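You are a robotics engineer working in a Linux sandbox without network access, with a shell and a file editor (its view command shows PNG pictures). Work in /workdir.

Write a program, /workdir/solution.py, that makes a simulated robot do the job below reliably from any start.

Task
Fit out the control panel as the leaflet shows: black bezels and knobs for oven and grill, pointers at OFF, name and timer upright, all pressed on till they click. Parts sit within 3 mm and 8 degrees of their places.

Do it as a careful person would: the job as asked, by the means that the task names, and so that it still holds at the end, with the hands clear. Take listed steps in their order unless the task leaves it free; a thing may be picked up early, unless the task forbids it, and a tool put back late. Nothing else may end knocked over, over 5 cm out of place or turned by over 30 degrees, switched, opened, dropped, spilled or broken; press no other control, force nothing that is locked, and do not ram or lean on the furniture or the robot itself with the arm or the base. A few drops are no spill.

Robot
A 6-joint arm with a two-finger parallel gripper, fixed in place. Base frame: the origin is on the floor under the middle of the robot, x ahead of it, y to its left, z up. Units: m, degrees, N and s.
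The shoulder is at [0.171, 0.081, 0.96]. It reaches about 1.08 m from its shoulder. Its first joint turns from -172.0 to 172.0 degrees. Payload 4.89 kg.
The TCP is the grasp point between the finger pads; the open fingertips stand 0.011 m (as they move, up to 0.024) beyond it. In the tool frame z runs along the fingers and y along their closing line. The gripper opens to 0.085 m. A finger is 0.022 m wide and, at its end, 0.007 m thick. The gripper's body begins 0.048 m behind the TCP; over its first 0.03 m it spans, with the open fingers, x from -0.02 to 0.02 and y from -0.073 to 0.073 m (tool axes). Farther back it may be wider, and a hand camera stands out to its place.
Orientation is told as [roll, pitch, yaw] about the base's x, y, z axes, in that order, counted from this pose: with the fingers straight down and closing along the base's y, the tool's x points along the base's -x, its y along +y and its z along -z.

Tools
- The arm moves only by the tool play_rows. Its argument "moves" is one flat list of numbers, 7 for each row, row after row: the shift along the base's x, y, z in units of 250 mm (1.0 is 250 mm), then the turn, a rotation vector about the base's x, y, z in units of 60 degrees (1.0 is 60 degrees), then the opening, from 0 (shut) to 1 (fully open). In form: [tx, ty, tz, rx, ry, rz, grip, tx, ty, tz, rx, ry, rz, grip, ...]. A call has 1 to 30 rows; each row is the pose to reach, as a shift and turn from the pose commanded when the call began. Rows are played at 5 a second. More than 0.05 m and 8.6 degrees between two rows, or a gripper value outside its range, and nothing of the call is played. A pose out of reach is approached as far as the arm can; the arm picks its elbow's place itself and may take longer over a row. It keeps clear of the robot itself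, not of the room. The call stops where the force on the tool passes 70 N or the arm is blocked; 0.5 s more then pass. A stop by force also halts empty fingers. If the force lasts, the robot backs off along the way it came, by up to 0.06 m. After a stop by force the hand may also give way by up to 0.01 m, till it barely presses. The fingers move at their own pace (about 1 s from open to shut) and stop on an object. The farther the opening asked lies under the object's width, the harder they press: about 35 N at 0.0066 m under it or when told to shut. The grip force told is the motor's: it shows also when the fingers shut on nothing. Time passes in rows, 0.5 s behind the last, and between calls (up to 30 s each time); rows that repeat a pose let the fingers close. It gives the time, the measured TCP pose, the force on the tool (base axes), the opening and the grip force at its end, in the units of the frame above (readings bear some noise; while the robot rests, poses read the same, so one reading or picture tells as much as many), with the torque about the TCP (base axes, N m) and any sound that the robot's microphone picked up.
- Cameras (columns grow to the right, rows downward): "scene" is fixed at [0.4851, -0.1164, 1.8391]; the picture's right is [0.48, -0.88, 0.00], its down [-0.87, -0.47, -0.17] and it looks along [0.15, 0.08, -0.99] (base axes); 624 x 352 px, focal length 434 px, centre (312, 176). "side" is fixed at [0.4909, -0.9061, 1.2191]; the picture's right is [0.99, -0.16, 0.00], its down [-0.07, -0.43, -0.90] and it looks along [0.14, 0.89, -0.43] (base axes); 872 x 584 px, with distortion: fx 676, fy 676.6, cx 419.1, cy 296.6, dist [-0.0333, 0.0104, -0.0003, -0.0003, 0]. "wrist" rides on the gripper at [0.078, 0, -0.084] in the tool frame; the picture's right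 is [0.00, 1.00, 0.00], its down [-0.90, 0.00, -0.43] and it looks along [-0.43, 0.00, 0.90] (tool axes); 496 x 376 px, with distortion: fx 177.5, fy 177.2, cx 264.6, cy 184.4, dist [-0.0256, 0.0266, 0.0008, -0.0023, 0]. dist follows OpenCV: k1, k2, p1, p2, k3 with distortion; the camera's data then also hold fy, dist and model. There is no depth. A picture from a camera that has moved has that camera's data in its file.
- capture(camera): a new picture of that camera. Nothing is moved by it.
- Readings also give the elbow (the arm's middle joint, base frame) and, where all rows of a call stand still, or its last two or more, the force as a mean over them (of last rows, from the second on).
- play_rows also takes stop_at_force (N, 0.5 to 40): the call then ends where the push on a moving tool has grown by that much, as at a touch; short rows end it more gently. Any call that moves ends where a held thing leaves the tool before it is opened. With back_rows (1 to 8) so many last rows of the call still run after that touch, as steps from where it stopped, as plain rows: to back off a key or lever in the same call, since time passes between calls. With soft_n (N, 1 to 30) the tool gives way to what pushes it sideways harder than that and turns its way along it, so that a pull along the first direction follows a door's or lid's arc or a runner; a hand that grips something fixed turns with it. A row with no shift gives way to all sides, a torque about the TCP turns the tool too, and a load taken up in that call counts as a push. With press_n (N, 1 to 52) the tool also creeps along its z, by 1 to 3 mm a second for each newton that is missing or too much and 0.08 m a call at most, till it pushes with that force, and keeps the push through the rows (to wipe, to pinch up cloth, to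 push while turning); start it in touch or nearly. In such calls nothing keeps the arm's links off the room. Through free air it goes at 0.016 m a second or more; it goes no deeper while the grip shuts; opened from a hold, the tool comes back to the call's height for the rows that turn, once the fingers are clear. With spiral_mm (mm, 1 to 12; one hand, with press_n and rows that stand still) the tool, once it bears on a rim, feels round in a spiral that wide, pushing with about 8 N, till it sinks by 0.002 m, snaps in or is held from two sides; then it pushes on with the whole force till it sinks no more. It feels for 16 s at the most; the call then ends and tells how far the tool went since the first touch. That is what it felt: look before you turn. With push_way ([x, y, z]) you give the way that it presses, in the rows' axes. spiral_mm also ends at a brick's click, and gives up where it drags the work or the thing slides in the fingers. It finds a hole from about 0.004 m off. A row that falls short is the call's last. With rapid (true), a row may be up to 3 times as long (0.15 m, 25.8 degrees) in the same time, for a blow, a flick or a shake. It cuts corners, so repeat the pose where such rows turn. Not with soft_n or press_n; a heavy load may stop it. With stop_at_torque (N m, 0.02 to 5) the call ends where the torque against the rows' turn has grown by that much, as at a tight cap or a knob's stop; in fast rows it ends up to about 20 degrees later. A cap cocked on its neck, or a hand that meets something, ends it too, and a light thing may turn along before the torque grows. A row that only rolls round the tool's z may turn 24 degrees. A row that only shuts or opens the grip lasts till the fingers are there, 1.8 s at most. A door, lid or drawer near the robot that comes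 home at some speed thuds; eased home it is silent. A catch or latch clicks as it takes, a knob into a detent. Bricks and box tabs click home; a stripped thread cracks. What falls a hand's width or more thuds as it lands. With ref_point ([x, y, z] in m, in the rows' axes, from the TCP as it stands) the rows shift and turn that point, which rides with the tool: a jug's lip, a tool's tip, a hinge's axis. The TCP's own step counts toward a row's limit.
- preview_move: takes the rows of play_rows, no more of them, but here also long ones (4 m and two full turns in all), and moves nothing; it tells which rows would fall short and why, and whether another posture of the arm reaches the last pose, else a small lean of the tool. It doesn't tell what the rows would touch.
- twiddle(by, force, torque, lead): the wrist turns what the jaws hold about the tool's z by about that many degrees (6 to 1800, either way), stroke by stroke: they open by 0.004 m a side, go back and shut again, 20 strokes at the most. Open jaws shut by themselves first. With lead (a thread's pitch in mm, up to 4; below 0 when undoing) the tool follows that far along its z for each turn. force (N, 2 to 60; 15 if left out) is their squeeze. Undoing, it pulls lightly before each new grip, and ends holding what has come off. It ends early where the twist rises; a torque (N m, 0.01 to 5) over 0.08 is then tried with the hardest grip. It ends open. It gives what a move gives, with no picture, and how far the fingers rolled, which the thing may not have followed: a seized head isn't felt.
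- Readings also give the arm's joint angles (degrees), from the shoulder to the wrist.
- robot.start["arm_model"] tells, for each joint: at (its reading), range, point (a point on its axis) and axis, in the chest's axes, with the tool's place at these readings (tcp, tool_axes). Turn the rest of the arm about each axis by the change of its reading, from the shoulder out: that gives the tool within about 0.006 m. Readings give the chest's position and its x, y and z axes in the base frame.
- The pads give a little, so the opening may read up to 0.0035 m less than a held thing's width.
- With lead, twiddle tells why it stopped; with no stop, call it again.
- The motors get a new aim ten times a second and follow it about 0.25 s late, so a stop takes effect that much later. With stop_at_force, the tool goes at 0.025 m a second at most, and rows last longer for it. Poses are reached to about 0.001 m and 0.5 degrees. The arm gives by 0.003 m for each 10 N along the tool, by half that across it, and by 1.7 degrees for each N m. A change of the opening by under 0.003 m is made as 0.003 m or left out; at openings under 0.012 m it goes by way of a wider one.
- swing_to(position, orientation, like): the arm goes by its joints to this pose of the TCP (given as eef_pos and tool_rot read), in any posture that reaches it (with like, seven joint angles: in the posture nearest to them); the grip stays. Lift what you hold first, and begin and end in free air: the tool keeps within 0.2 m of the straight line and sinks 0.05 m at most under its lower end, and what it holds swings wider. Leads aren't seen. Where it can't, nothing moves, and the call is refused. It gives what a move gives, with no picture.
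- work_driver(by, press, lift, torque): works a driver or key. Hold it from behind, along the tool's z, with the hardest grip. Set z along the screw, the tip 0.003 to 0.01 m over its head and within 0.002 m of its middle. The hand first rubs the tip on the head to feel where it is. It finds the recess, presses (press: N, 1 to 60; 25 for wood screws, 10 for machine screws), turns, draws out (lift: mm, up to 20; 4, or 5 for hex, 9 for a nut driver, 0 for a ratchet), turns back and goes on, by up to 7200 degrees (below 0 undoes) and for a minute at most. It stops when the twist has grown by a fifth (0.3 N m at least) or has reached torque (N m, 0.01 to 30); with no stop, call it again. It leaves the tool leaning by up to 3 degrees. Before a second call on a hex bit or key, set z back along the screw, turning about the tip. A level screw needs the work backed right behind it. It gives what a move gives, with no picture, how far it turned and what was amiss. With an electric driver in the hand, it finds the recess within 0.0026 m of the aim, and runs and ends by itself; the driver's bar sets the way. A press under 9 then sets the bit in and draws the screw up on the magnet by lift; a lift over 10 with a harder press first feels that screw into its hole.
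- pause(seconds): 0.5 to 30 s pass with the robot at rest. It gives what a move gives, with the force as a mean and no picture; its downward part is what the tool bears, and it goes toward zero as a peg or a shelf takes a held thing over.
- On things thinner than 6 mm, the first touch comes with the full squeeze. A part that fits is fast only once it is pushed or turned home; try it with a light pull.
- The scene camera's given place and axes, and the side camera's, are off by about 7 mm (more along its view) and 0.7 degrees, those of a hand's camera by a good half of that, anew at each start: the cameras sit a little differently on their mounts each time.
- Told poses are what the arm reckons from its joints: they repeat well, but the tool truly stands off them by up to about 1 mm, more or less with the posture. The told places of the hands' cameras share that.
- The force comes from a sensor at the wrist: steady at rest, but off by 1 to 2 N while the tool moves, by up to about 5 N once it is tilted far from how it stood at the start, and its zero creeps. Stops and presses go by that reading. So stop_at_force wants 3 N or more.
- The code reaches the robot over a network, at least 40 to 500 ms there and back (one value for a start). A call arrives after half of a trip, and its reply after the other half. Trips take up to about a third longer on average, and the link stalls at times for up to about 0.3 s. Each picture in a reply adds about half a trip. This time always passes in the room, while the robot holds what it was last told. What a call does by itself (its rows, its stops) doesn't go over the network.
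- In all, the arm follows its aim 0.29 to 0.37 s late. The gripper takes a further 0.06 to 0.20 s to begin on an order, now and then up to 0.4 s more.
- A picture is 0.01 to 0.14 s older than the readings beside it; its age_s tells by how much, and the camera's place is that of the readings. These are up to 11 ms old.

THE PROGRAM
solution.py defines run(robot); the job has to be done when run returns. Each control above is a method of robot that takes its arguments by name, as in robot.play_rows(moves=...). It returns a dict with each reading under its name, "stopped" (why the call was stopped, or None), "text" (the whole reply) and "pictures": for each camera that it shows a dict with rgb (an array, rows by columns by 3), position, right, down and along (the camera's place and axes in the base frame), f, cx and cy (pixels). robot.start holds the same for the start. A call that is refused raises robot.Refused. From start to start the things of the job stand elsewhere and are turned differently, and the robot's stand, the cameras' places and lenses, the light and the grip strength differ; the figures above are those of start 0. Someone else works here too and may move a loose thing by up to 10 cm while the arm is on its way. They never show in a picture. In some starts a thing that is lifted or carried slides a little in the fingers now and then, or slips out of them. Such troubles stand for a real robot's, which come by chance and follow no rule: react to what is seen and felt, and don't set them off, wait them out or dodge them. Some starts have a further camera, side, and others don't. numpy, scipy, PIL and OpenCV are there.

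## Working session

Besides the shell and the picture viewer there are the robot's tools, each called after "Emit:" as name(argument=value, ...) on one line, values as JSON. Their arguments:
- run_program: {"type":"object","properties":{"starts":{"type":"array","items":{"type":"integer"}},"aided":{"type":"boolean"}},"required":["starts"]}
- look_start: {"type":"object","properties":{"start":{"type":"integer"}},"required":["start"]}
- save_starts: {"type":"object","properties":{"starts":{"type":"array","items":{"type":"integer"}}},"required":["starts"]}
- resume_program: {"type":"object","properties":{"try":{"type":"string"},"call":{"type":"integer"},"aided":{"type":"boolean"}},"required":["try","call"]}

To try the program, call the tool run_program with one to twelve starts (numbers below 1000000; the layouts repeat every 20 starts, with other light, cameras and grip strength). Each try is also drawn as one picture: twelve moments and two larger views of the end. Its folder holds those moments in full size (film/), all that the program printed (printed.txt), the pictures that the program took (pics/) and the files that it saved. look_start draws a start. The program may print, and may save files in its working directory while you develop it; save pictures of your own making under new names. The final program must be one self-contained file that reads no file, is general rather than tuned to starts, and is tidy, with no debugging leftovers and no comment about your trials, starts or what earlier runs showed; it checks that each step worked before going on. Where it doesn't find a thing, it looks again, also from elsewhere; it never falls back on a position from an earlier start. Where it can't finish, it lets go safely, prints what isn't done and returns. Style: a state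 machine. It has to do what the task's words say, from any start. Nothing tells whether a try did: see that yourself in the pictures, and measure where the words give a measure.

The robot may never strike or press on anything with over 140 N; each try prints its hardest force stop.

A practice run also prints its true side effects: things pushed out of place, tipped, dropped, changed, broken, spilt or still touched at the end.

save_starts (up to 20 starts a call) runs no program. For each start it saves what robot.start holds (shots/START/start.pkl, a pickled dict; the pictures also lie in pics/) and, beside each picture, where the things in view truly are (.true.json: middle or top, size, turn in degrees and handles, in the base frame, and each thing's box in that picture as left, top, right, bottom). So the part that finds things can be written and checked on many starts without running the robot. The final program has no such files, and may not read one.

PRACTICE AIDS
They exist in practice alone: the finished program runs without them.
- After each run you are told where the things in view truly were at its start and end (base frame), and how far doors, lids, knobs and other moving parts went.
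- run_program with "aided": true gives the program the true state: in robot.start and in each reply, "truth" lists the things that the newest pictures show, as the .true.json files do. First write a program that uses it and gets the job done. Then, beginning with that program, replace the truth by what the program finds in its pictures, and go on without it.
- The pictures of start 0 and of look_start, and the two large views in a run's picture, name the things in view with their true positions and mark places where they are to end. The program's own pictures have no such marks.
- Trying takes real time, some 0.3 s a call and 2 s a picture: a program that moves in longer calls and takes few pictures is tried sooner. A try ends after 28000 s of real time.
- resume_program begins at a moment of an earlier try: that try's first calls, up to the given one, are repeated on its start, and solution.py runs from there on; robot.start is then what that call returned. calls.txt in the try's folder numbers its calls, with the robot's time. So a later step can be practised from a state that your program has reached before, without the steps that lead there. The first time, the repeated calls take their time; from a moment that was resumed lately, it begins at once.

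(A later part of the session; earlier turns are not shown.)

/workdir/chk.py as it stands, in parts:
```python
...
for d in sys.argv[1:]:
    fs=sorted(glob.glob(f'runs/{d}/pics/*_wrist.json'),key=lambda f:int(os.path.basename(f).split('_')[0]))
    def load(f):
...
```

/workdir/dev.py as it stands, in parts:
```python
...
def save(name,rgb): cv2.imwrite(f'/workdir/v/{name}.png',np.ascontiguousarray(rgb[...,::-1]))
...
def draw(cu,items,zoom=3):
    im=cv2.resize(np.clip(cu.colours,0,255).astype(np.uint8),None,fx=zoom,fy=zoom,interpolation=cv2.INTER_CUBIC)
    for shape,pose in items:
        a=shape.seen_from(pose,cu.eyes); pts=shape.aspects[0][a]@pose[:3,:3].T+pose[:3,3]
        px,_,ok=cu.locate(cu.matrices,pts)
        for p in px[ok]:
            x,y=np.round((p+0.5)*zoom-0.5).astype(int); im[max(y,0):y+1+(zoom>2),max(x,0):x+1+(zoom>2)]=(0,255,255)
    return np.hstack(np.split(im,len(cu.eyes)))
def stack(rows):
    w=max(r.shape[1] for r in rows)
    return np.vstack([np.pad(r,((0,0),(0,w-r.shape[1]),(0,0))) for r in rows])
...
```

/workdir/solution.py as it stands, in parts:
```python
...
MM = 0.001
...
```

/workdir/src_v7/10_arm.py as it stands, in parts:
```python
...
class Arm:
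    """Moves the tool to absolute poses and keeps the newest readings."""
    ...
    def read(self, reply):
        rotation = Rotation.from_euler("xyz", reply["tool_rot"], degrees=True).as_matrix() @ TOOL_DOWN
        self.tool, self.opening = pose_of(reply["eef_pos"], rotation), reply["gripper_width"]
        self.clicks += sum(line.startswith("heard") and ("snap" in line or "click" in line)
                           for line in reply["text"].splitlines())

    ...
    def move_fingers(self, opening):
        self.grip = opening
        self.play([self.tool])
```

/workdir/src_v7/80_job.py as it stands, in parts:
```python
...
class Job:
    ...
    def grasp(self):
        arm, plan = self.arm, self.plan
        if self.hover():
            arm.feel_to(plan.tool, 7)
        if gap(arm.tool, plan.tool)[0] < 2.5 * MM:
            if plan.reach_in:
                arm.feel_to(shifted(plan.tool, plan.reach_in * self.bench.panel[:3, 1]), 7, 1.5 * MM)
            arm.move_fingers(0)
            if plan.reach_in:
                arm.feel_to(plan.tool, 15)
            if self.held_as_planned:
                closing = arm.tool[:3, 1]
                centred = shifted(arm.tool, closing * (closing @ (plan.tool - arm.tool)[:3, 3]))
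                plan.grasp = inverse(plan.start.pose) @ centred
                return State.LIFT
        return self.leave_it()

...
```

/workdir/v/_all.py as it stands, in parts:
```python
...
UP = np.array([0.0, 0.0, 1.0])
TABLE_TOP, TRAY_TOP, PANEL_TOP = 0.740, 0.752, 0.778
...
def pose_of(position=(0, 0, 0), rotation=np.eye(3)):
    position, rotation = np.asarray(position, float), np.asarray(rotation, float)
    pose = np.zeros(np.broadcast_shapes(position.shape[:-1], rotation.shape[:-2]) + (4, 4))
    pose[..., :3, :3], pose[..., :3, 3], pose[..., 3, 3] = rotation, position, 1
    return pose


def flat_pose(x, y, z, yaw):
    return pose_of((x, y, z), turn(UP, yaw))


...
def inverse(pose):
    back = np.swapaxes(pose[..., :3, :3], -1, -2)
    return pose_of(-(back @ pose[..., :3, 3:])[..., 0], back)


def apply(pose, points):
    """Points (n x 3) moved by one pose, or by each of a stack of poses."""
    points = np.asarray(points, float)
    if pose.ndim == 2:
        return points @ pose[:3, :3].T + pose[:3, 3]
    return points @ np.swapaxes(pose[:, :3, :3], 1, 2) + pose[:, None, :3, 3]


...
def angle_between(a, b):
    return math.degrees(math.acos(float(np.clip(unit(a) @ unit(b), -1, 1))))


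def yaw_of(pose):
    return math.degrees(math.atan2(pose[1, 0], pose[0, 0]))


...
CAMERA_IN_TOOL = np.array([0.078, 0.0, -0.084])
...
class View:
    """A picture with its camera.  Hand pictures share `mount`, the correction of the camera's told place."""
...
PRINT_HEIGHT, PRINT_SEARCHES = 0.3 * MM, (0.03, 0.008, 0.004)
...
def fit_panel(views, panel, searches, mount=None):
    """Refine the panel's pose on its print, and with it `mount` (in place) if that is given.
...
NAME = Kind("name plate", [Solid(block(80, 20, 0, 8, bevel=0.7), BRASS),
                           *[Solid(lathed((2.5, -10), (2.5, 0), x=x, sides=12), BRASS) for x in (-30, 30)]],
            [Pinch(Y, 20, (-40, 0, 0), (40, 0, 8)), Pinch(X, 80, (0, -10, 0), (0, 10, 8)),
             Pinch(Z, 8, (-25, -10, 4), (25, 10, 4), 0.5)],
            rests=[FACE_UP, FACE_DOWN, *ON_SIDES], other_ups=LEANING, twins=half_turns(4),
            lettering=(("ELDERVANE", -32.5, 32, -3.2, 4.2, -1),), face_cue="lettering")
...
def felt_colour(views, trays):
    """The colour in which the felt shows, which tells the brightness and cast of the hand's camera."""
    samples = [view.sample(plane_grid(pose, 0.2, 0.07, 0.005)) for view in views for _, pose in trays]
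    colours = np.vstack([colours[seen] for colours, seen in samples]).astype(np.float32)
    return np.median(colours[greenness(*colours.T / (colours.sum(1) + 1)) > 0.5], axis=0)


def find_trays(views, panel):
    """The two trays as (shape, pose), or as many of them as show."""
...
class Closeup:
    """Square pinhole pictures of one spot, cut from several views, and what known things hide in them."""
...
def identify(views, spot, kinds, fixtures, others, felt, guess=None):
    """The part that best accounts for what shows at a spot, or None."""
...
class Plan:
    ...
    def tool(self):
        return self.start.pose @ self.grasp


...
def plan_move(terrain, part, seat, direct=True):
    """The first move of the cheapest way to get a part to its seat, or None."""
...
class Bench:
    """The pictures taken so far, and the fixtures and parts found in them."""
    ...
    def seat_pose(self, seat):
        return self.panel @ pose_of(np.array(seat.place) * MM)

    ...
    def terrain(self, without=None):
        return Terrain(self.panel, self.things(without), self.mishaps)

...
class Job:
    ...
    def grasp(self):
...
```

View /workdir/v/a1.png

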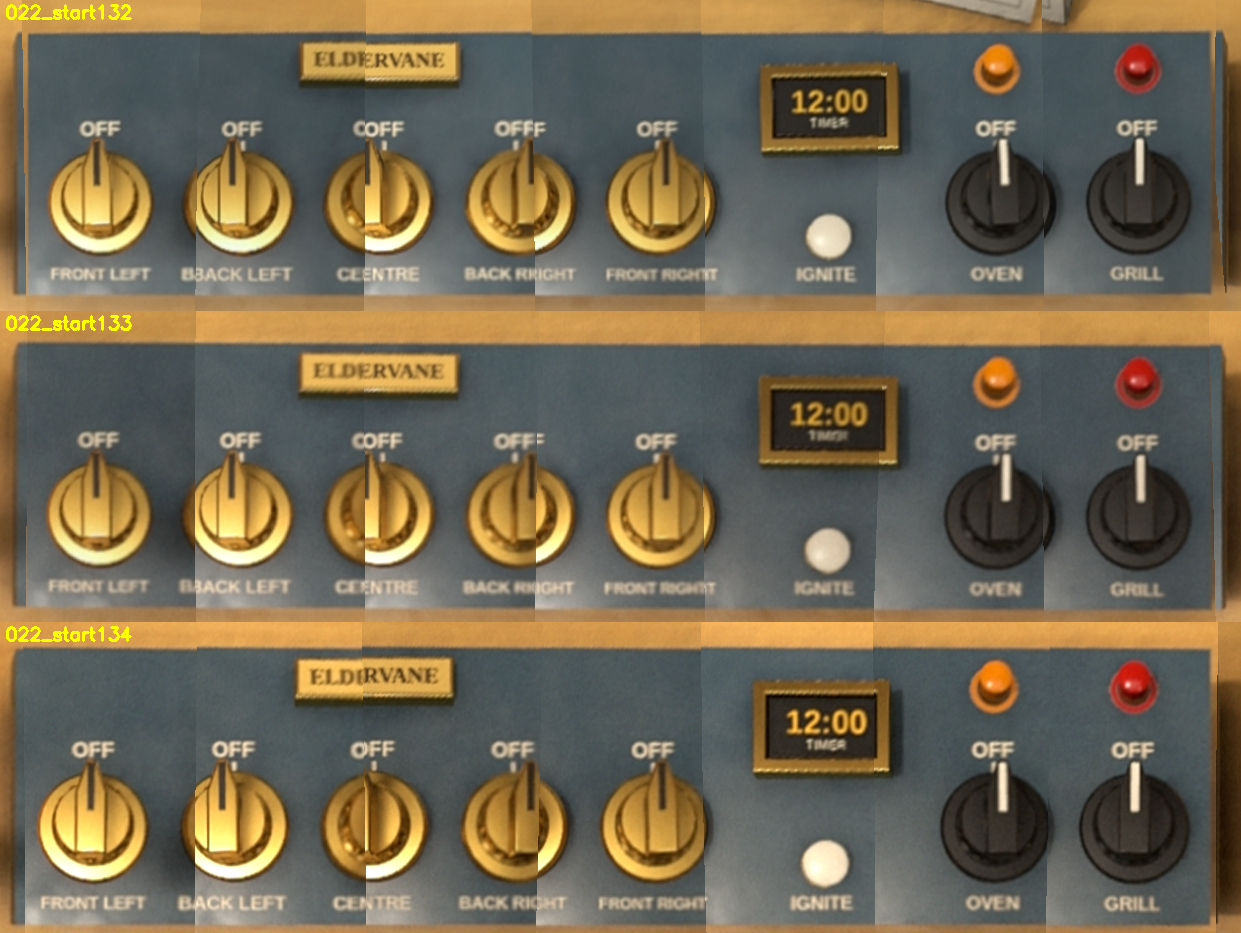

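View /workdir/v/a2.png

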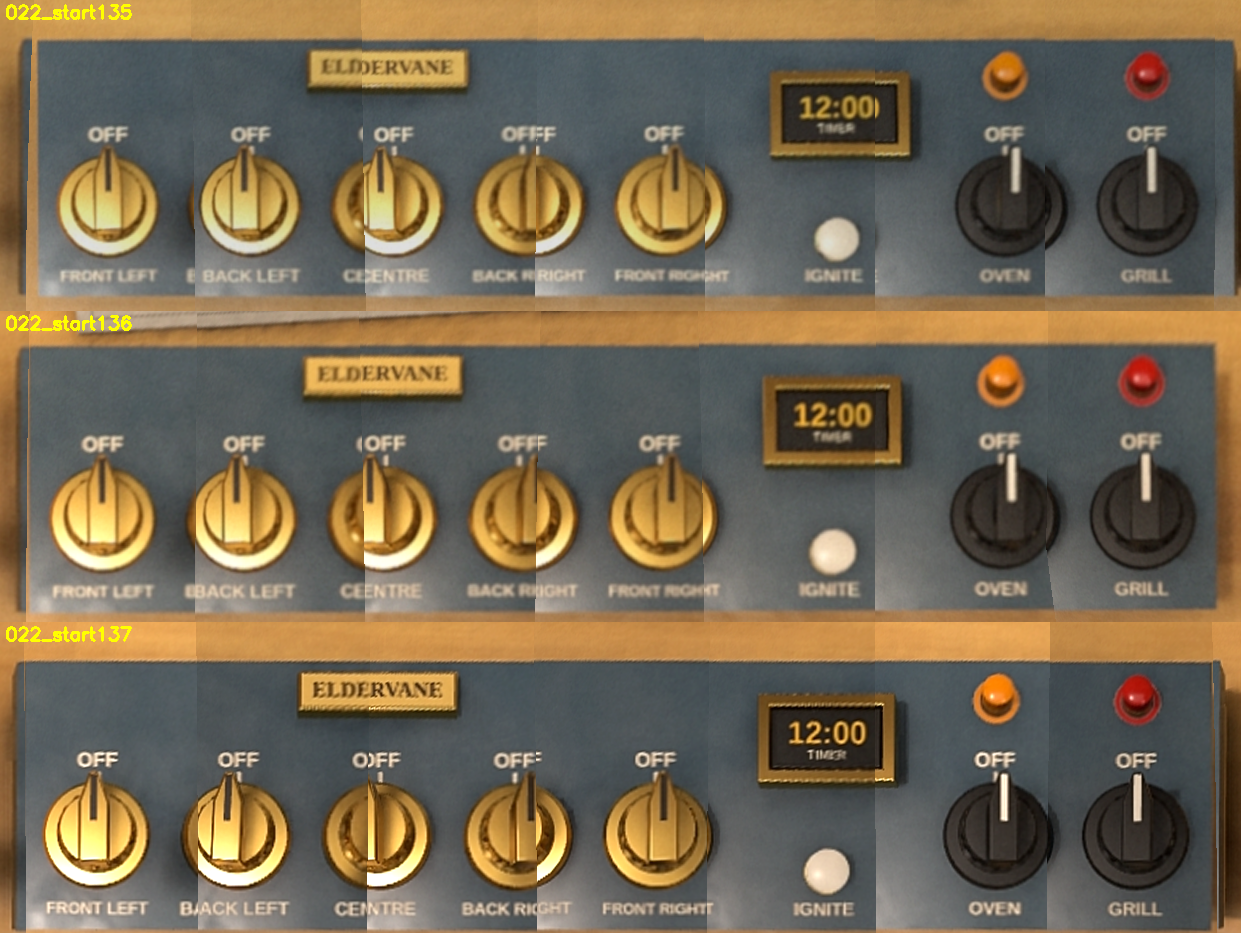

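```bash
cd /workdir; grep -l "arm was blocked" runs/*/log.txt; python3 - <<'EOF'
L=[l.split() for l in open('runs/022_start132/calls.txt')]
out=[];t0=0;prev='c'
for n,t,_,k in L:
    t=float(t)
    if k=='capture': out.append('C')
    else: out.append(f'{t-t0:.1f}' if int(n)%10 else f'[{n}]{t-t0:.1f}')
    t0=t
s=' '.join(out)
import re
# break lines where a run of moves ends and pictures start again
s=re.sub(r'((?: [\[\]0-9.]+){4,}) C',r'\1\nC',s)
print(s)
EOF
```

```text
runs/013_start77/log.txt
1.3 C 3.9 C 1.7 C 1.7 C 1.9 C 1.7 C 2.9 C 1.7 C 1.8 C 1.7 C 1.7 C 1.7 C 1.7 C 1.8 C 1.7 C 1.7 C 5.7 C 1.8 C 1.7 C 1.7 C 1.7 C 1.8 C 1.8 C 1.7 C 1.8 C 1.7 C 2.4 C 1.7 C 1.7 C 2.6 C 2.7 C 33.5 C 1.9 C 1.8 C 10.6 [70]2.6 1.5 1.8 3.3 3.3 1.9 1.0 1.5 2.4 2.0 [80]1.3 3.0
C 2.1 C 1.7 C 11.2 2.7 1.6 [90]1.9 4.8 3.3 1.5 1.0 3.5 2.6 2.1 1.2 3.9
C 2.1 C 2.6 C 11.0 2.5 1.7 1.8 3.9 [110]3.2 1.4 1.1 1.9 2.4 2.1 1.2 5.3
C 1.9 C 1.7 C 12.7 2.6 1.7 1.8 4.7 4.0 1.2 [130]1.1 7.1
C 1.9 C 2.8 C 8.5 2.5 1.4 [140]1.9 1.6 5.4 2.7 1.4 1.1 2.3 2.4 2.0 1.3 [150]8.2
C 2.1 C 1.7 C 7.7 2.8 2.1 1.9 [160]2.6 4.0 1.3 1.1 8.1
C 1.9 C 2.8 C [170]14.0 2.5 2.1 1.8 4.3 4.0 1.5 1.0 9.1
C [180]1.9 C 2.1 C 14.5 2.7 2.1 1.8 5.1 3.9 [190]1.2 1.1 3.1
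C 2.1 C 1.7 C 7.9 2.6 [200]3.1 2.2 1.1 9.8
C 2.0 C 1.8 C 12.5 [210]2.7 1.4 1.9 1.7 2.9 3.8 1.2 1.1 4.2
C [220]2.1 C 1.7 C 8.0 2.4 2.1 1.8 3.5 2.8 [230]6.4 1.5 1.0 1.3 2.4 2.0 1.2 3.7
C 1.6 C 1.5 C 1.7 C 1.5 C 1.5 C 1.6 C 1.6 C 1.7 C 8.1 C 2.0 C 1.8 C 7.0 2.7 2.1 1.8 2.3 4.6 4.5 1.5 1.0 [270]2.0 2.3 2.8 1.2 4.8
C 2.1 C 1.9 C [280]9.8 2.4 2.3 1.9 3.8 3.7 1.2 1.1 2.3 2.4 [290]3.3 1.3 4.9
C 2.1 C 1.8 C 9.5 2.7 [300]2.1 1.8 2.1 3.3 3.7 1.2 1.1 1.5 2.3 2.7 [310]1.2 3.6
C 1.9 C 1.8 C 6.9 2.4 2.1 [320]1.9 1.8 2.8 3.7 1.2 1.1 2.3 2.4 2.7 1.1 [330]2.8
C 1.9 C 1.8 C 10.5 2.7 2.3 1.8 [340]1.9 2.2 3.6 1.5 1.0 2.4 2.4 2.8 1.2 2.9
C 1.9 C 1.7 C 10.8 2.5 2.3 1.8 1.7 [360]2.6 3.7 1.4 1.1 2.2 2.4 2.7 1.2 2.9
C [370]2.0 C 1.8 C 6.1 2.6 2.1 1.8 2.5 3.6 [380]1.5 1.1 2.3 2.3 2.7 1.9 5.9
C 2.9 C [390]1.7 C 9.1 2.5 2.1 1.8 3.9 2.9 1.4 1.0 [400]3.6 2.3 2.8 1.3 3.6
C 1.6 C 1.5 C [410]1.6 C 1.5 C 1.5 C 1.6 C 1.5 C [420]1.7 C 8.7 C 2.0 C 1.7 C 4.2 2.6 [430]1.8 1.9 1.8 2.3 2.2 1.5 1.0 1.3 2.4 2.1 [440]1.2 4.1
C 2.1 C 1.9 C 4.2 2.9 1.4 [450]1.9 1.8 5.1 2.2 1.5 1.0 2.8 2.3 2.0 1.3 [460]4.1
C 2.1 C 1.7 C 4.3 2.5 1.4 1.8 [470]3.3 2.0 1.3 1.0 1.3 2.4 2.0 1.2 3.6
C [480]1.9 C 1.7 C 4.3 2.4 1.4 1.9 1.6 3.1 [490]2.2 1.9 1.0 1.3 2.3 2.0 1.3 3.7
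C 2.1 C 1.7 C 4.6 C 1.7 C 1.8 C 2.0 C 1.7 C 1.7 C 21.0 C 1.9 C 1.7 C 4.2 2.6 1.7 1.8 1.7 3.4 2.3 1.4 1.1 [530]1.3 2.3 2.0 1.3 3.1
C 2.1 C 1.8 C [540]5.0 2.5 1.4 1.9 2.8 2.0 5.2 1.5 1.0 1.4 [550]2.4 2.0 1.2 6.8
C 1.9 C 1.9 C 2.6 [560]2.6 1.4 1.9 2.2 6.5 2.3 1.4 1.0 1.3 2.2 [570]2.1 1.2 3.7
C 2.4 C 2.5 C 1.5 C [580]1.5 C 2.5 C 1.6 C 2.5 C 1.7 C [590]7.0
```

```bash
cd /workdir; export OMP_NUM_THREADS=1; sed -n 190,212p runs/022_start132/calls.txt | tr '\n' ';'; echo; python3 - <<'EOF'
import glob,os,cv2,numpy as np,json
L=[l.split() for l in open('runs/022_start132/calls.txt')]
caps=[int(n) for n,t,_,k in L if k=='capture']
fs=sorted(glob.glob('runs/022_start132/pics/*_wrist.png'),key=lambda f:int(os.path.basename(f).split('_')[0]))[1:]
print(len(caps),len(fs),fs[:3])
m=dict(zip(caps,fs))
sel=[c for c in caps if 176<=c<=223]
print(sel)
ims=[]
for c in [183,197,208,222]:
    c=min(sel,key=lambda x:abs(x-c)); im=cv2.resize(cv2.imread(m[c]),None,fx=1.4,fy=1.4,interpolation=cv2.INTER_CUBIC); cv2.putText(im,str(c),(5,25),0,0.8,(0,255,255),2); ims.append(im)
cv2.imwrite('v/a.png',np.vstack([np.hstack(ims[:2]),np.hstack(ims[2:])]))
EOF
```

```text
190 440.3 s play_rows;191 441.4 s play_rows;192 444.5 s play_rows;193 444.7 s capture;194 446.8 s play_rows;195 447.0 s capture;196 448.7 s play_rows;197 448.9 s capture;198 456.8 s play_rows;199 459.4 s play_rows;200 462.5 s play_rows;201 464.7 s play_rows;202 465.8 s play_rows;203 475.6 s play_rows;204 475.8 s capture;205 477.8 s play_rows;206 477.9 s capture;207 479.7 s play_rows;208 479.9 s capture;209 492.4 s play_rows;210 495.1 s play_rows;211 496.5 s play_rows;212 498.4 s play_rows;
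145 145 ['runs/022_start132/pics/002_wrist.png', 'runs/022_start132/pics/005_wrist.png', 'runs/022_start132/pics/007_wrist.png']
[179, 181, 183, 193, 195, 197, 204, 206, 208, 219, 221, 223]
```

View /workdir/v/a.png

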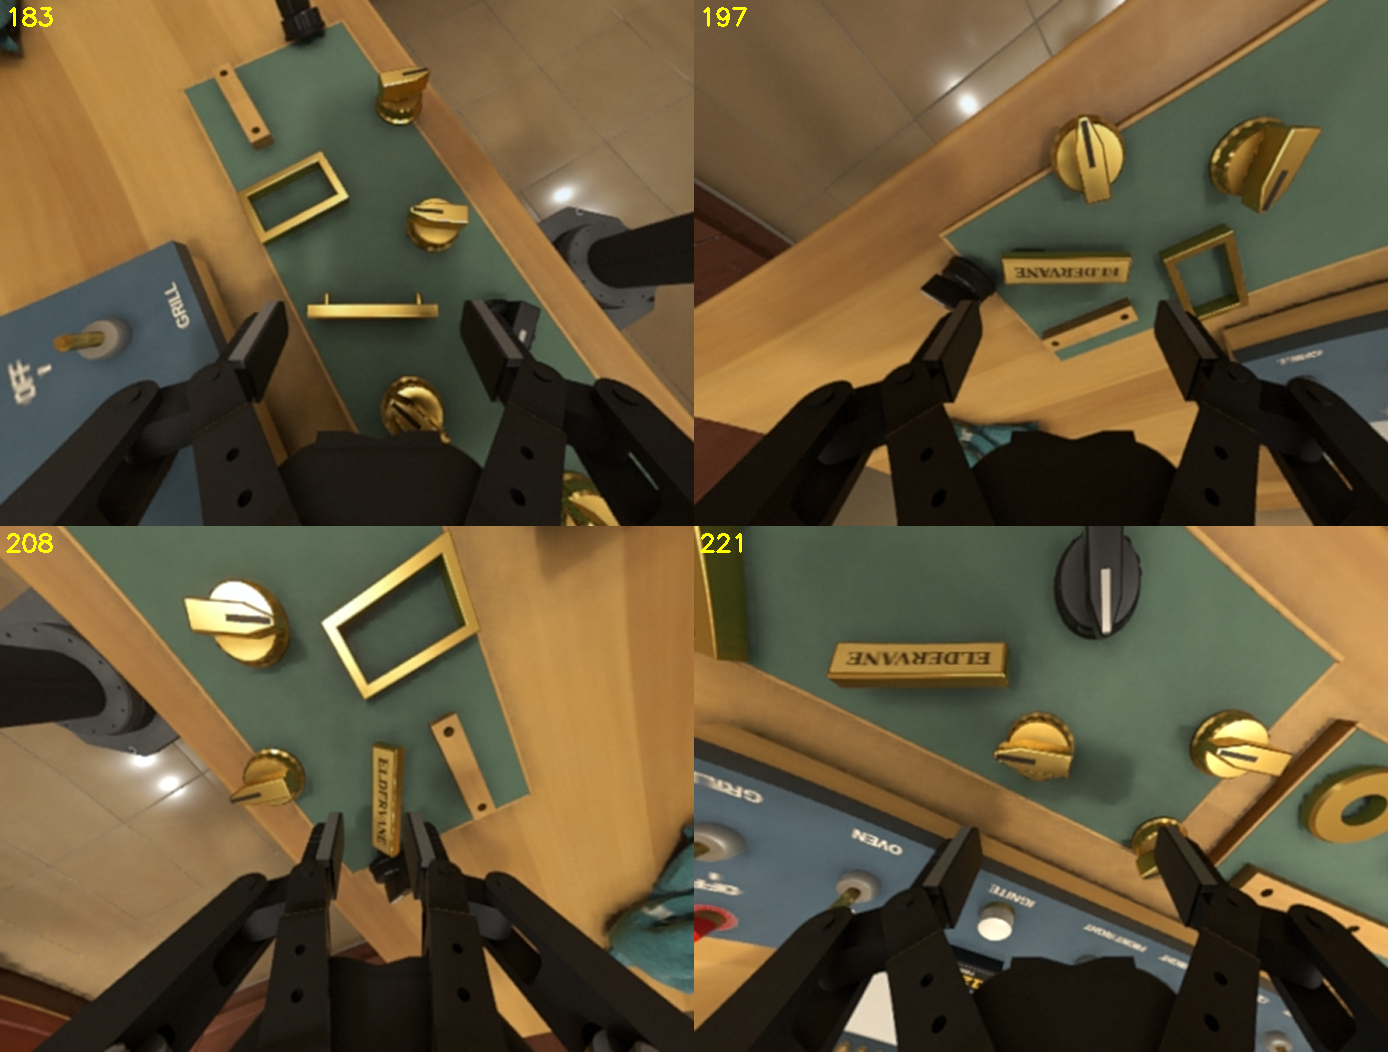

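```bash
cd /workdir; cmp solution.py final_v1.py && printf 'def run(robot):\n    print(robot.start["text"])\n' > solution.py
```

```text
(no output)
```

Emit:
resume_program(try="022_start132", call=200)

```text
start 132: the program ran to its end; ended at 463 s after 0 calls; force stops 1, the hardest at 70 N; side effects: cp plate is still touched; picture: runs/023_start132/film.png
truly, at the start (base frame, m): blue control panel middle [0.926, -0.066, 0.77], turned -91.0 degrees; brass bezel middle [0.682, 0.326, 0.756], turned -85.0 degrees; brass bezel middle [0.689, 0.243, 0.756], turned -85.0 degrees; brass bezel middle [0.702, 0.075, 0.756], turned -85.0 degrees; brass bezel middle [0.708, -0.009, 0.756], turned -85.0 degrees; brass bezel middle [0.783, 0.311, 0.756], turned -48.0 degrees; black bezel middle [0.664, 0.165, 0.756], turned -89.0 degrees; black bezel middle [0.79, 0.223, 0.756], turned -179.0 degrees; timer module middle [0.788, -0.284, 0.763], turned 140.0 degrees; brass pointer knob middle [0.719, -0.108, 0.766], turned -162.0 degrees; brass pointer knob middle [0.697, -0.295, 0.766], turned -125.0 degrees; brass pointer knob middle [0.661, -0.397, 0.766], turned 75.0 degrees; brass pointer knob middle [0.794, -0.095, 0.766], turned -126.0 degrees; brass pointer knob middle [0.774, -0.2, 0.766], turned -160.0 degrees; black pointer knob middle [0.697, -0.21, 0.766], turned -55.0 degrees; black pointer knob middle [0.693, -0.513, 0.762], turned 137.0 degrees
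truly, at the end (base frame, m): blue control panel middle [0.926, -0.066, 0.77], turned -91.0 degrees; brass bezel middle [0.682, 0.326, 0.756], turned -85.0 degrees; brass bezel middle [0.689, 0.243, 0.756], turned -85.0 degrees; brass bezel middle [0.702, 0.075, 0.756], turned -85.0 degrees; brass bezel middle [0.708, -0.009, 0.756], turned -85.0 degrees; brass bezel middle [0.783, 0.311, 0.756], turned -48.0 degrees; black bezel middle [0.664, 0.165, 0.756], turned -89.0 degrees; black bezel middle [0.79, 0.223, 0.756], turned -179.0 degrees; timer module middle [0.95, -0.172, 0.777], turned -91.0 degrees; brass pointer knob middle [0.72, -0.108, 0.766], turned -162.0 degrees; brass pointer knob middle [0.708, -0.324, 0.766], turned -123.0 degrees; brass pointer knob middle [0.661, -0.398, 0.766], turned 75.0 degrees; brass pointer knob middle [0.794, -0.095, 0.766], turned -126.0 degrees; brass pointer knob middle [0.775, -0.2, 0.766], turned -160.0 degrees; black pointer knob middle [0.697, -0.21, 0.766], turned -55.0 degrees; black pointer knob middle [0.693, -0.514, 0.762], turned 137.0 degrees
time_s: 462.5
eef_pos: [0.7113, -0.4372, 0.7904]
tool_rot: [-0.2, -8.8, -29.8]
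force: [-0.6, 0.2, 0.6]
mean force: [-1.25, 0.63, 13.9]
ft_torque: [0.01, -0.14, 0.02]
gripper_width: 0.0023
finger_force: 0.1
joint angles: [-44.3, 48.3, 0.0, 77.2, 134.1, 88.0, -14.4]
elbow: [0.292, -0.217, 1.2421]
joints allow a turn about the tool's z of: [190.0, -160.0]
chest position: [-0.0, 0.0001, 0.9599]
chest axes: [[1.0, 0.0, 0.0], [0.0, 1.0, 0.0], [0.0, 0.0, 1.0]]
stops so far: 1, the hardest at 70 N
stopped in row 1: the force on the tool passed its limit at 70 N (the readings are from after the stop); the commanded pose is now the measured one
```

```bash
cd /workdir; cp final_v1.py solution.py; md5sum solution.py
```

```text
cd8eb3466ab984e2163ab00865549fa8  solution.py
```

```bash
cd /workdir; export OMP_NUM_THREADS=1 OPENBLAS_NUM_THREADS=1; cat > t42.py <<'EOF'
from dev import *
import os
from PIL import Image
np.set_printoptions(precision=1,suppress=True)
d='022_start132'
L=[l.split() for l in open(f'runs/{d}/calls.txt')]
caps=[int(n) for n,t,_,k in L if k=='capture']
fs=sorted(glob.glob(f'runs/{d}/pics/*_wrist.json'),key=lambda f:int(os.path.basename(f).split('_')[0]))[1:]
b=Bench()
def load(f,op):
    p=json.load(open(f)); p['rgb']=np.array(Image.open(f[:-4]+'png').convert('RGB'))
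    v=View(p,mount=b.mount); R=np.array([(0,1,0),(-0.9,0,-0.43),(-0.43,0,0.9)]).T; R=Rotation.from_matrix(R).as_matrix()
    v.tool=v.told@inverse(pose_of(CAMERA_IN_TOOL,R)); v.opening=op; return v
V={c:load(f,0.032 if 203<c<210 else 0.085) for c,f in zip(caps,fs)}
sv=[V[c] for c in caps[1:31]]
panel,n=fit_panel(sv,flat_pose(0.926,-0.066,PANEL_TOP,-91),PRINT_SEARCHES,b.mount); b.panel=panel
b.trays=find_trays(sv,panel); b.felt=felt_colour(sv,b.trays); print(n,panel[:3,3]*1000)
ims=[]
for cs in ([193,195,197],[204,206,208]):
    vs=[V[c] for c in cs]
    q=identify(vs,np.array([0.715,-0.44,0.764]),[NAME],b.fixtures,[],b.felt)
    print(cs,q.middle*1000,'tilt',angle_between(q.pose[:3,2],UP),'yaw',yaw_of(q.pose),q.colour,q.edges,q.level,q.legible,'top',apply(q.pose,NAME.corners)[:,2].max())
    cu=Closeup(vs,q.middle,0.06,b.fixtures,b.felt); ims.append(draw(cu,[(NAME,q.pose,(0,255,255))]))
    if cs[0]==193:
        seat=b.seats[4]; pl=plan_move(b.terrain(),q,b.seat_pose(seat))
        print('plan',pl.tool[:3,3]*1000,NAME.pinches.index(pl.pinch),pl.cost,'grasp',pl.grasp[:3,3]*1000,pl.grasp[:3,2],pl.start.opening)
    print('tool',vs[-1].tool[:3,3]*1000,vs[-1].tool[:3,2]*10,vs[-1].tool[:3,1]*10)
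save('a',stack(ims))
EOF
python3 t42.py
```

```text
79 [925.3 -65.2 778. ]
[193, 195, 197] [ 714.  -438.6  761. ] tilt 0.0 yaw -119.89642543558084 0.7454735438028971 0.7074780006847438 True True top 0.7700000004210557Traceback (most recent call last):
  File "/workdir/t42.py", line 23, in <module>
    cu=Closeup(vs,q.middle,0.06,b.fixtures,b.felt); ims.append(draw(cu,[(NAME,q.pose,(0,255,255))]))
                                                               ~~~~^^^^^^^^^^^^^^^^^^^^^^^^^^^^^^^^
  File "/workdir/dev.py", line 31, in draw
    for shape,pose in items:
        ^^^^^^^^^^
ValueError: too many values to unpack (expected 2)
```

View /workdir/v/a.png

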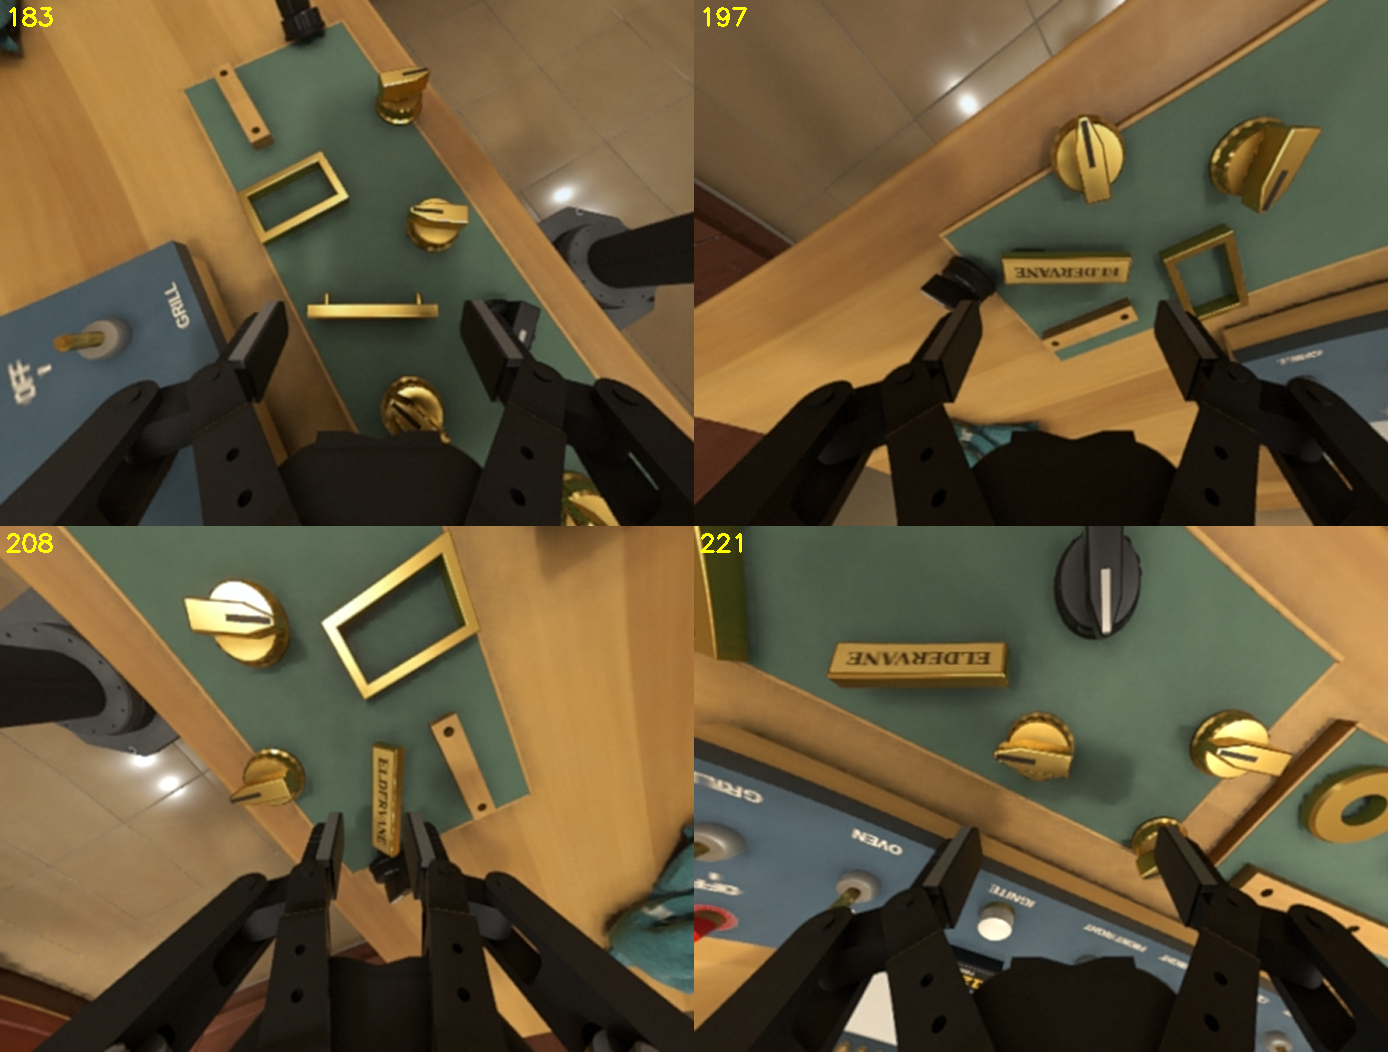

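```bash
cd /workdir; export OMP_NUM_THREADS=1 OPENBLAS_NUM_THREADS=1; sed -i 's/(NAME,q.pose,(0,255,255))/(NAME,q.pose)/' t42.py; python3 t42.py; ls runs/023_start132/film | head -20; sed -n 1,200p runs/022_start132/pics/$(ls runs/022_start132/pics | grep wrist.json | sort -n | sed -n 60p) | head -c 600
```

```text
79 [925.3 -65.2 778. ]
[193, 195, 197] [ 714.  -438.6  761. ] tilt 0.0 yaw -119.89642543558084 0.7454735438028971 0.7074780006847438 True True top 0.7700000004210557
plan [ 715.7 -439.6  777.8] 1 1.1666286325601498 grasp [ 0.   2.  15.8] [ 0.   0.1 -1. ] 0.085
tool [ 712.  -437.3  819. ] [ 1.1 -0.6 -9.9] [5.  8.7 0. ]
[204, 206, 208] [ 720.7 -449.6  752.5] tilt 12.071694705752583 yaw -119.55942501400796 0.7913496796513947 0.6705867440280491 False False top 0.7633929752878733
tool [ 714.3 -439.1  823.2] [ -0.  -0. -10.] [ 8.7 -5.   0. ]
00_0s.png
01_16s.png
02_40s.png
03_57s.png
04_103s.png
05_135s.png
06_179s.png
07_218s.png
08_266s.png
09_313s.png
10_404s.png
11_463s.png
{"position": [0.6533, -0.4054, 0.9031], "right": [0.8677, -0.4971, -0.0039], "down": [-0.4477, -0.7846, 0.4289], "along": [-0.2162, -0.3705, -0.9033], "f": 177.5, "cx": 264.6, "cy": 184.4, "fy": 177.2, "dist": [-0.0256, 0.0266, 0.0008, -0.0023, 0], "model": "radial", "age_s": 0.033}
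```

View /workdir/v/a.png

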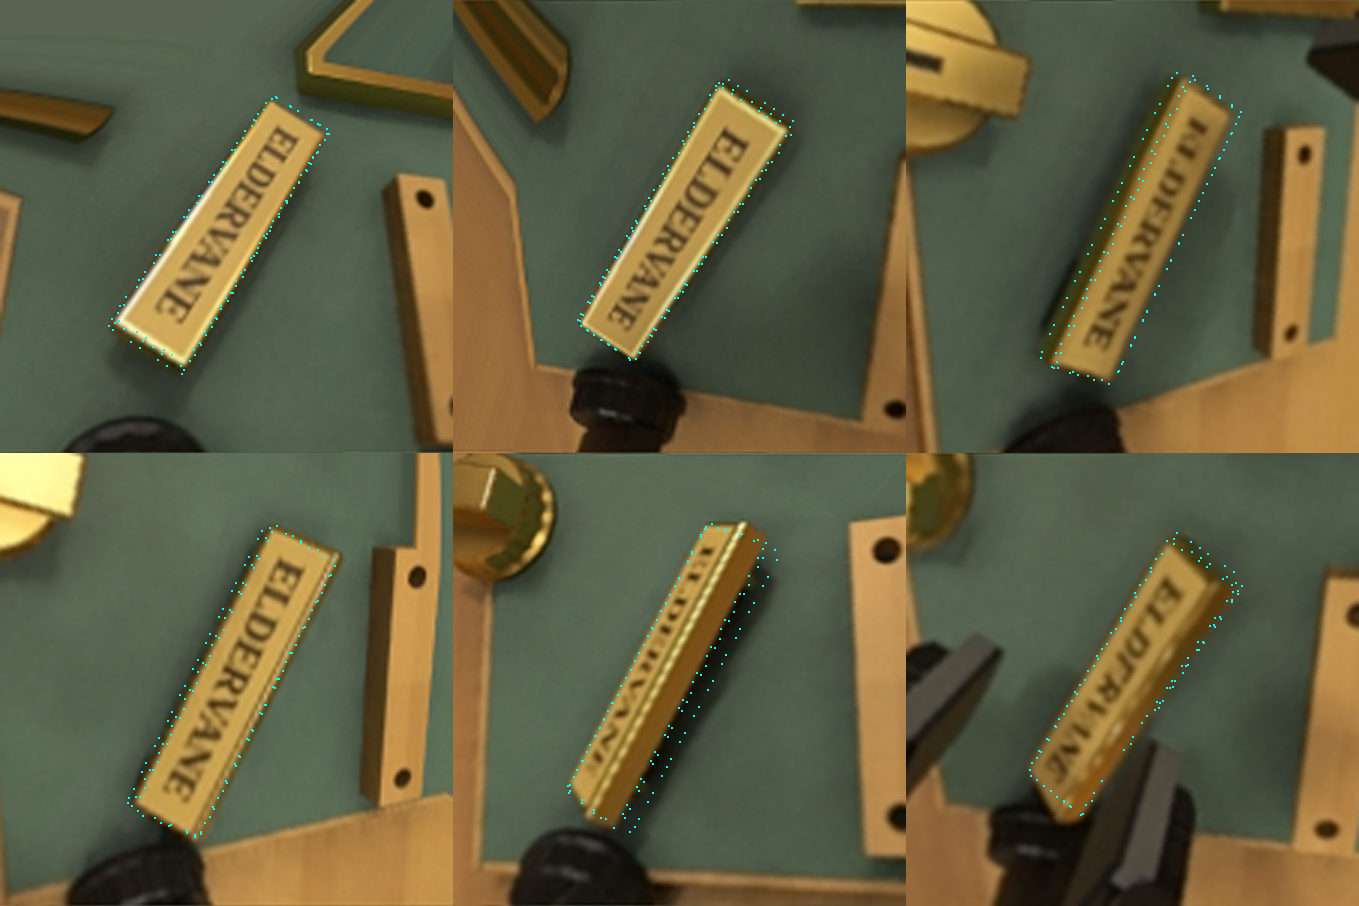

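```bash
cd /workdir; python3 - <<'EOF'
p='src/10_arm.py'; s=open(p).read()
old='''        self.grip = opening
        self.play([self.tool])
'''
new=old+'''
    def shut_on(self, width):
        """Shut the fingers on a thing.  From wide apart their tips dip far, so they stop early if they miss it."""
        if width > 0.06:
            self.move_fingers(width - 0.01)
        if width <= 0.06 or self.opening > width - 6 * MM:
            self.move_fingers(0)
'''
assert s.count(old)==1; open(p,'w').write(s.replace(old,new))
p='src/80_job.py'; s=open(p).read()
old='''            arm.move_fingers(0)
            if plan.reach_in:
'''
new='''            arm.shut_on(0 if plan.pinch.rough else plan.pinch.width * MM)
            if plan.reach_in:
'''
assert s.count(old)==1; open(p,'w').write(s.replace(old,new))
EOF
bash build.sh final; cp solution.py final_v2.py; diff final_v1.py final_v2.py; awk 'length>120' solution.py
cat >> solution.py <<'EOF'


def run(robot):
    print(robot.start["eef_pos"], robot.start["force"], robot.start["gripper_width"], robot.start["stopped"])
    play = robot.play_rows
    class R:
        start = robot.start
        def play_rows(self, **k):
            r = play(**k); print(r["eef_pos"], r["force"], r["gripper_width"], r["stopped"]); return r
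    arm = Arm(R())
    arm.shut_on(0.080)
    print("grip", arm.grip)
EOF
```

```text
1955 solution.py
207a208,214
>     def shut_on(self, width):
>         """Shut the fingers on a thing.  From wide apart their tips dip far, so they stop early if they miss it."""
>         if width > 0.06:
>             self.move_fingers(width - 0.01)
>         if width <= 0.06 or self.opening > width - 6 * MM:
>             self.move_fingers(0)
> 
1810c1817
<             arm.move_fingers(0)
---
>             arm.shut_on(0 if plan.pinch.rough else plan.pinch.width * MM)
```

Emit:
resume_program(try="022_start132", call=199)

```text
start 132: the program ran to its end; ended at 462 s after 1 calls; force stops 0; side effects: cp plate is still touched; picture: runs/024_start132/film.png
truly, at the start (base frame, m): blue control panel middle [0.926, -0.066, 0.77], turned -91.0 degrees; brass bezel middle [0.682, 0.326, 0.756], turned -85.0 degrees; brass bezel middle [0.689, 0.243, 0.756], turned -85.0 degrees; brass bezel middle [0.702, 0.075, 0.756], turned -85.0 degrees; brass bezel middle [0.708, -0.009, 0.756], turned -85.0 degrees; brass bezel middle [0.783, 0.311, 0.756], turned -48.0 degrees; black bezel middle [0.664, 0.165, 0.756], turned -89.0 degrees; black bezel middle [0.79, 0.223, 0.756], turned -179.0 degrees; timer module middle [0.788, -0.284, 0.763], turned 140.0 degrees; brass pointer knob middle [0.719, -0.108, 0.766], turned -162.0 degrees; brass pointer knob middle [0.697, -0.295, 0.766], turned -125.0 degrees; brass pointer knob middle [0.661, -0.397, 0.766], turned 75.0 degrees; brass pointer knob middle [0.794, -0.095, 0.766], turned -126.0 degrees; brass pointer knob middle [0.774, -0.2, 0.766], turned -160.0 degrees; black pointer knob middle [0.697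, -0.21, 0.766], turned -55.0 degrees; black pointer knob middle [0.693, -0.513, 0.762], turned 137.0 degrees
truly, at the end (base frame, m): blue control panel middle [0.926, -0.066, 0.77], turned -91.0 degrees; brass bezel middle [0.682, 0.326, 0.756], turned -85.0 degrees; brass bezel middle [0.689, 0.243, 0.756], turned -85.0 degrees; brass bezel middle [0.702, 0.075, 0.756], turned -85.0 degrees; brass bezel middle [0.708, -0.009, 0.756], turned -85.0 degrees; brass bezel middle [0.783, 0.311, 0.756], turned -48.0 degrees; black bezel middle [0.664, 0.165, 0.756], turned -89.0 degrees; black bezel middle [0.79, 0.223, 0.756], turned -179.0 degrees; timer module middle [0.95, -0.172, 0.777], turned -91.0 degrees; brass pointer knob middle [0.719, -0.108, 0.766], turned -162.0 degrees; brass pointer knob middle [0.707, -0.324, 0.766], turned -123.0 degrees; brass pointer knob middle [0.661, -0.397, 0.766], turned 75.0 degrees; brass pointer knob middle [0.794, -0.095, 0.766], turned -126.0 degrees; brass pointer knob middle [0.774, -0.2, 0.766], turned -160.0 degrees; black pointer knob middle [0.697, -0.21, 0.766], turned -55.0 degrees; black pointer knob middle [0.693, -0.513, 0.762], turned 137.0 degrees
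[0.7102, -0.4361, 0.7783] [-0.4, -0.9, -0.4] 0.0851 None
[0.7102, -0.4367, 0.7824] [0.3, 0.0, 1.0] 0.0708 stopped in row 1: the held thing left the tool; the commanded pose is now the measured one
grip 0.07
```

```bash
cd /workdir; cp final_v2.py solution.py; md5sum solution.py
```

```text
638b3fbd4e0cfb1098afb9df9668d42d  solution.py
```

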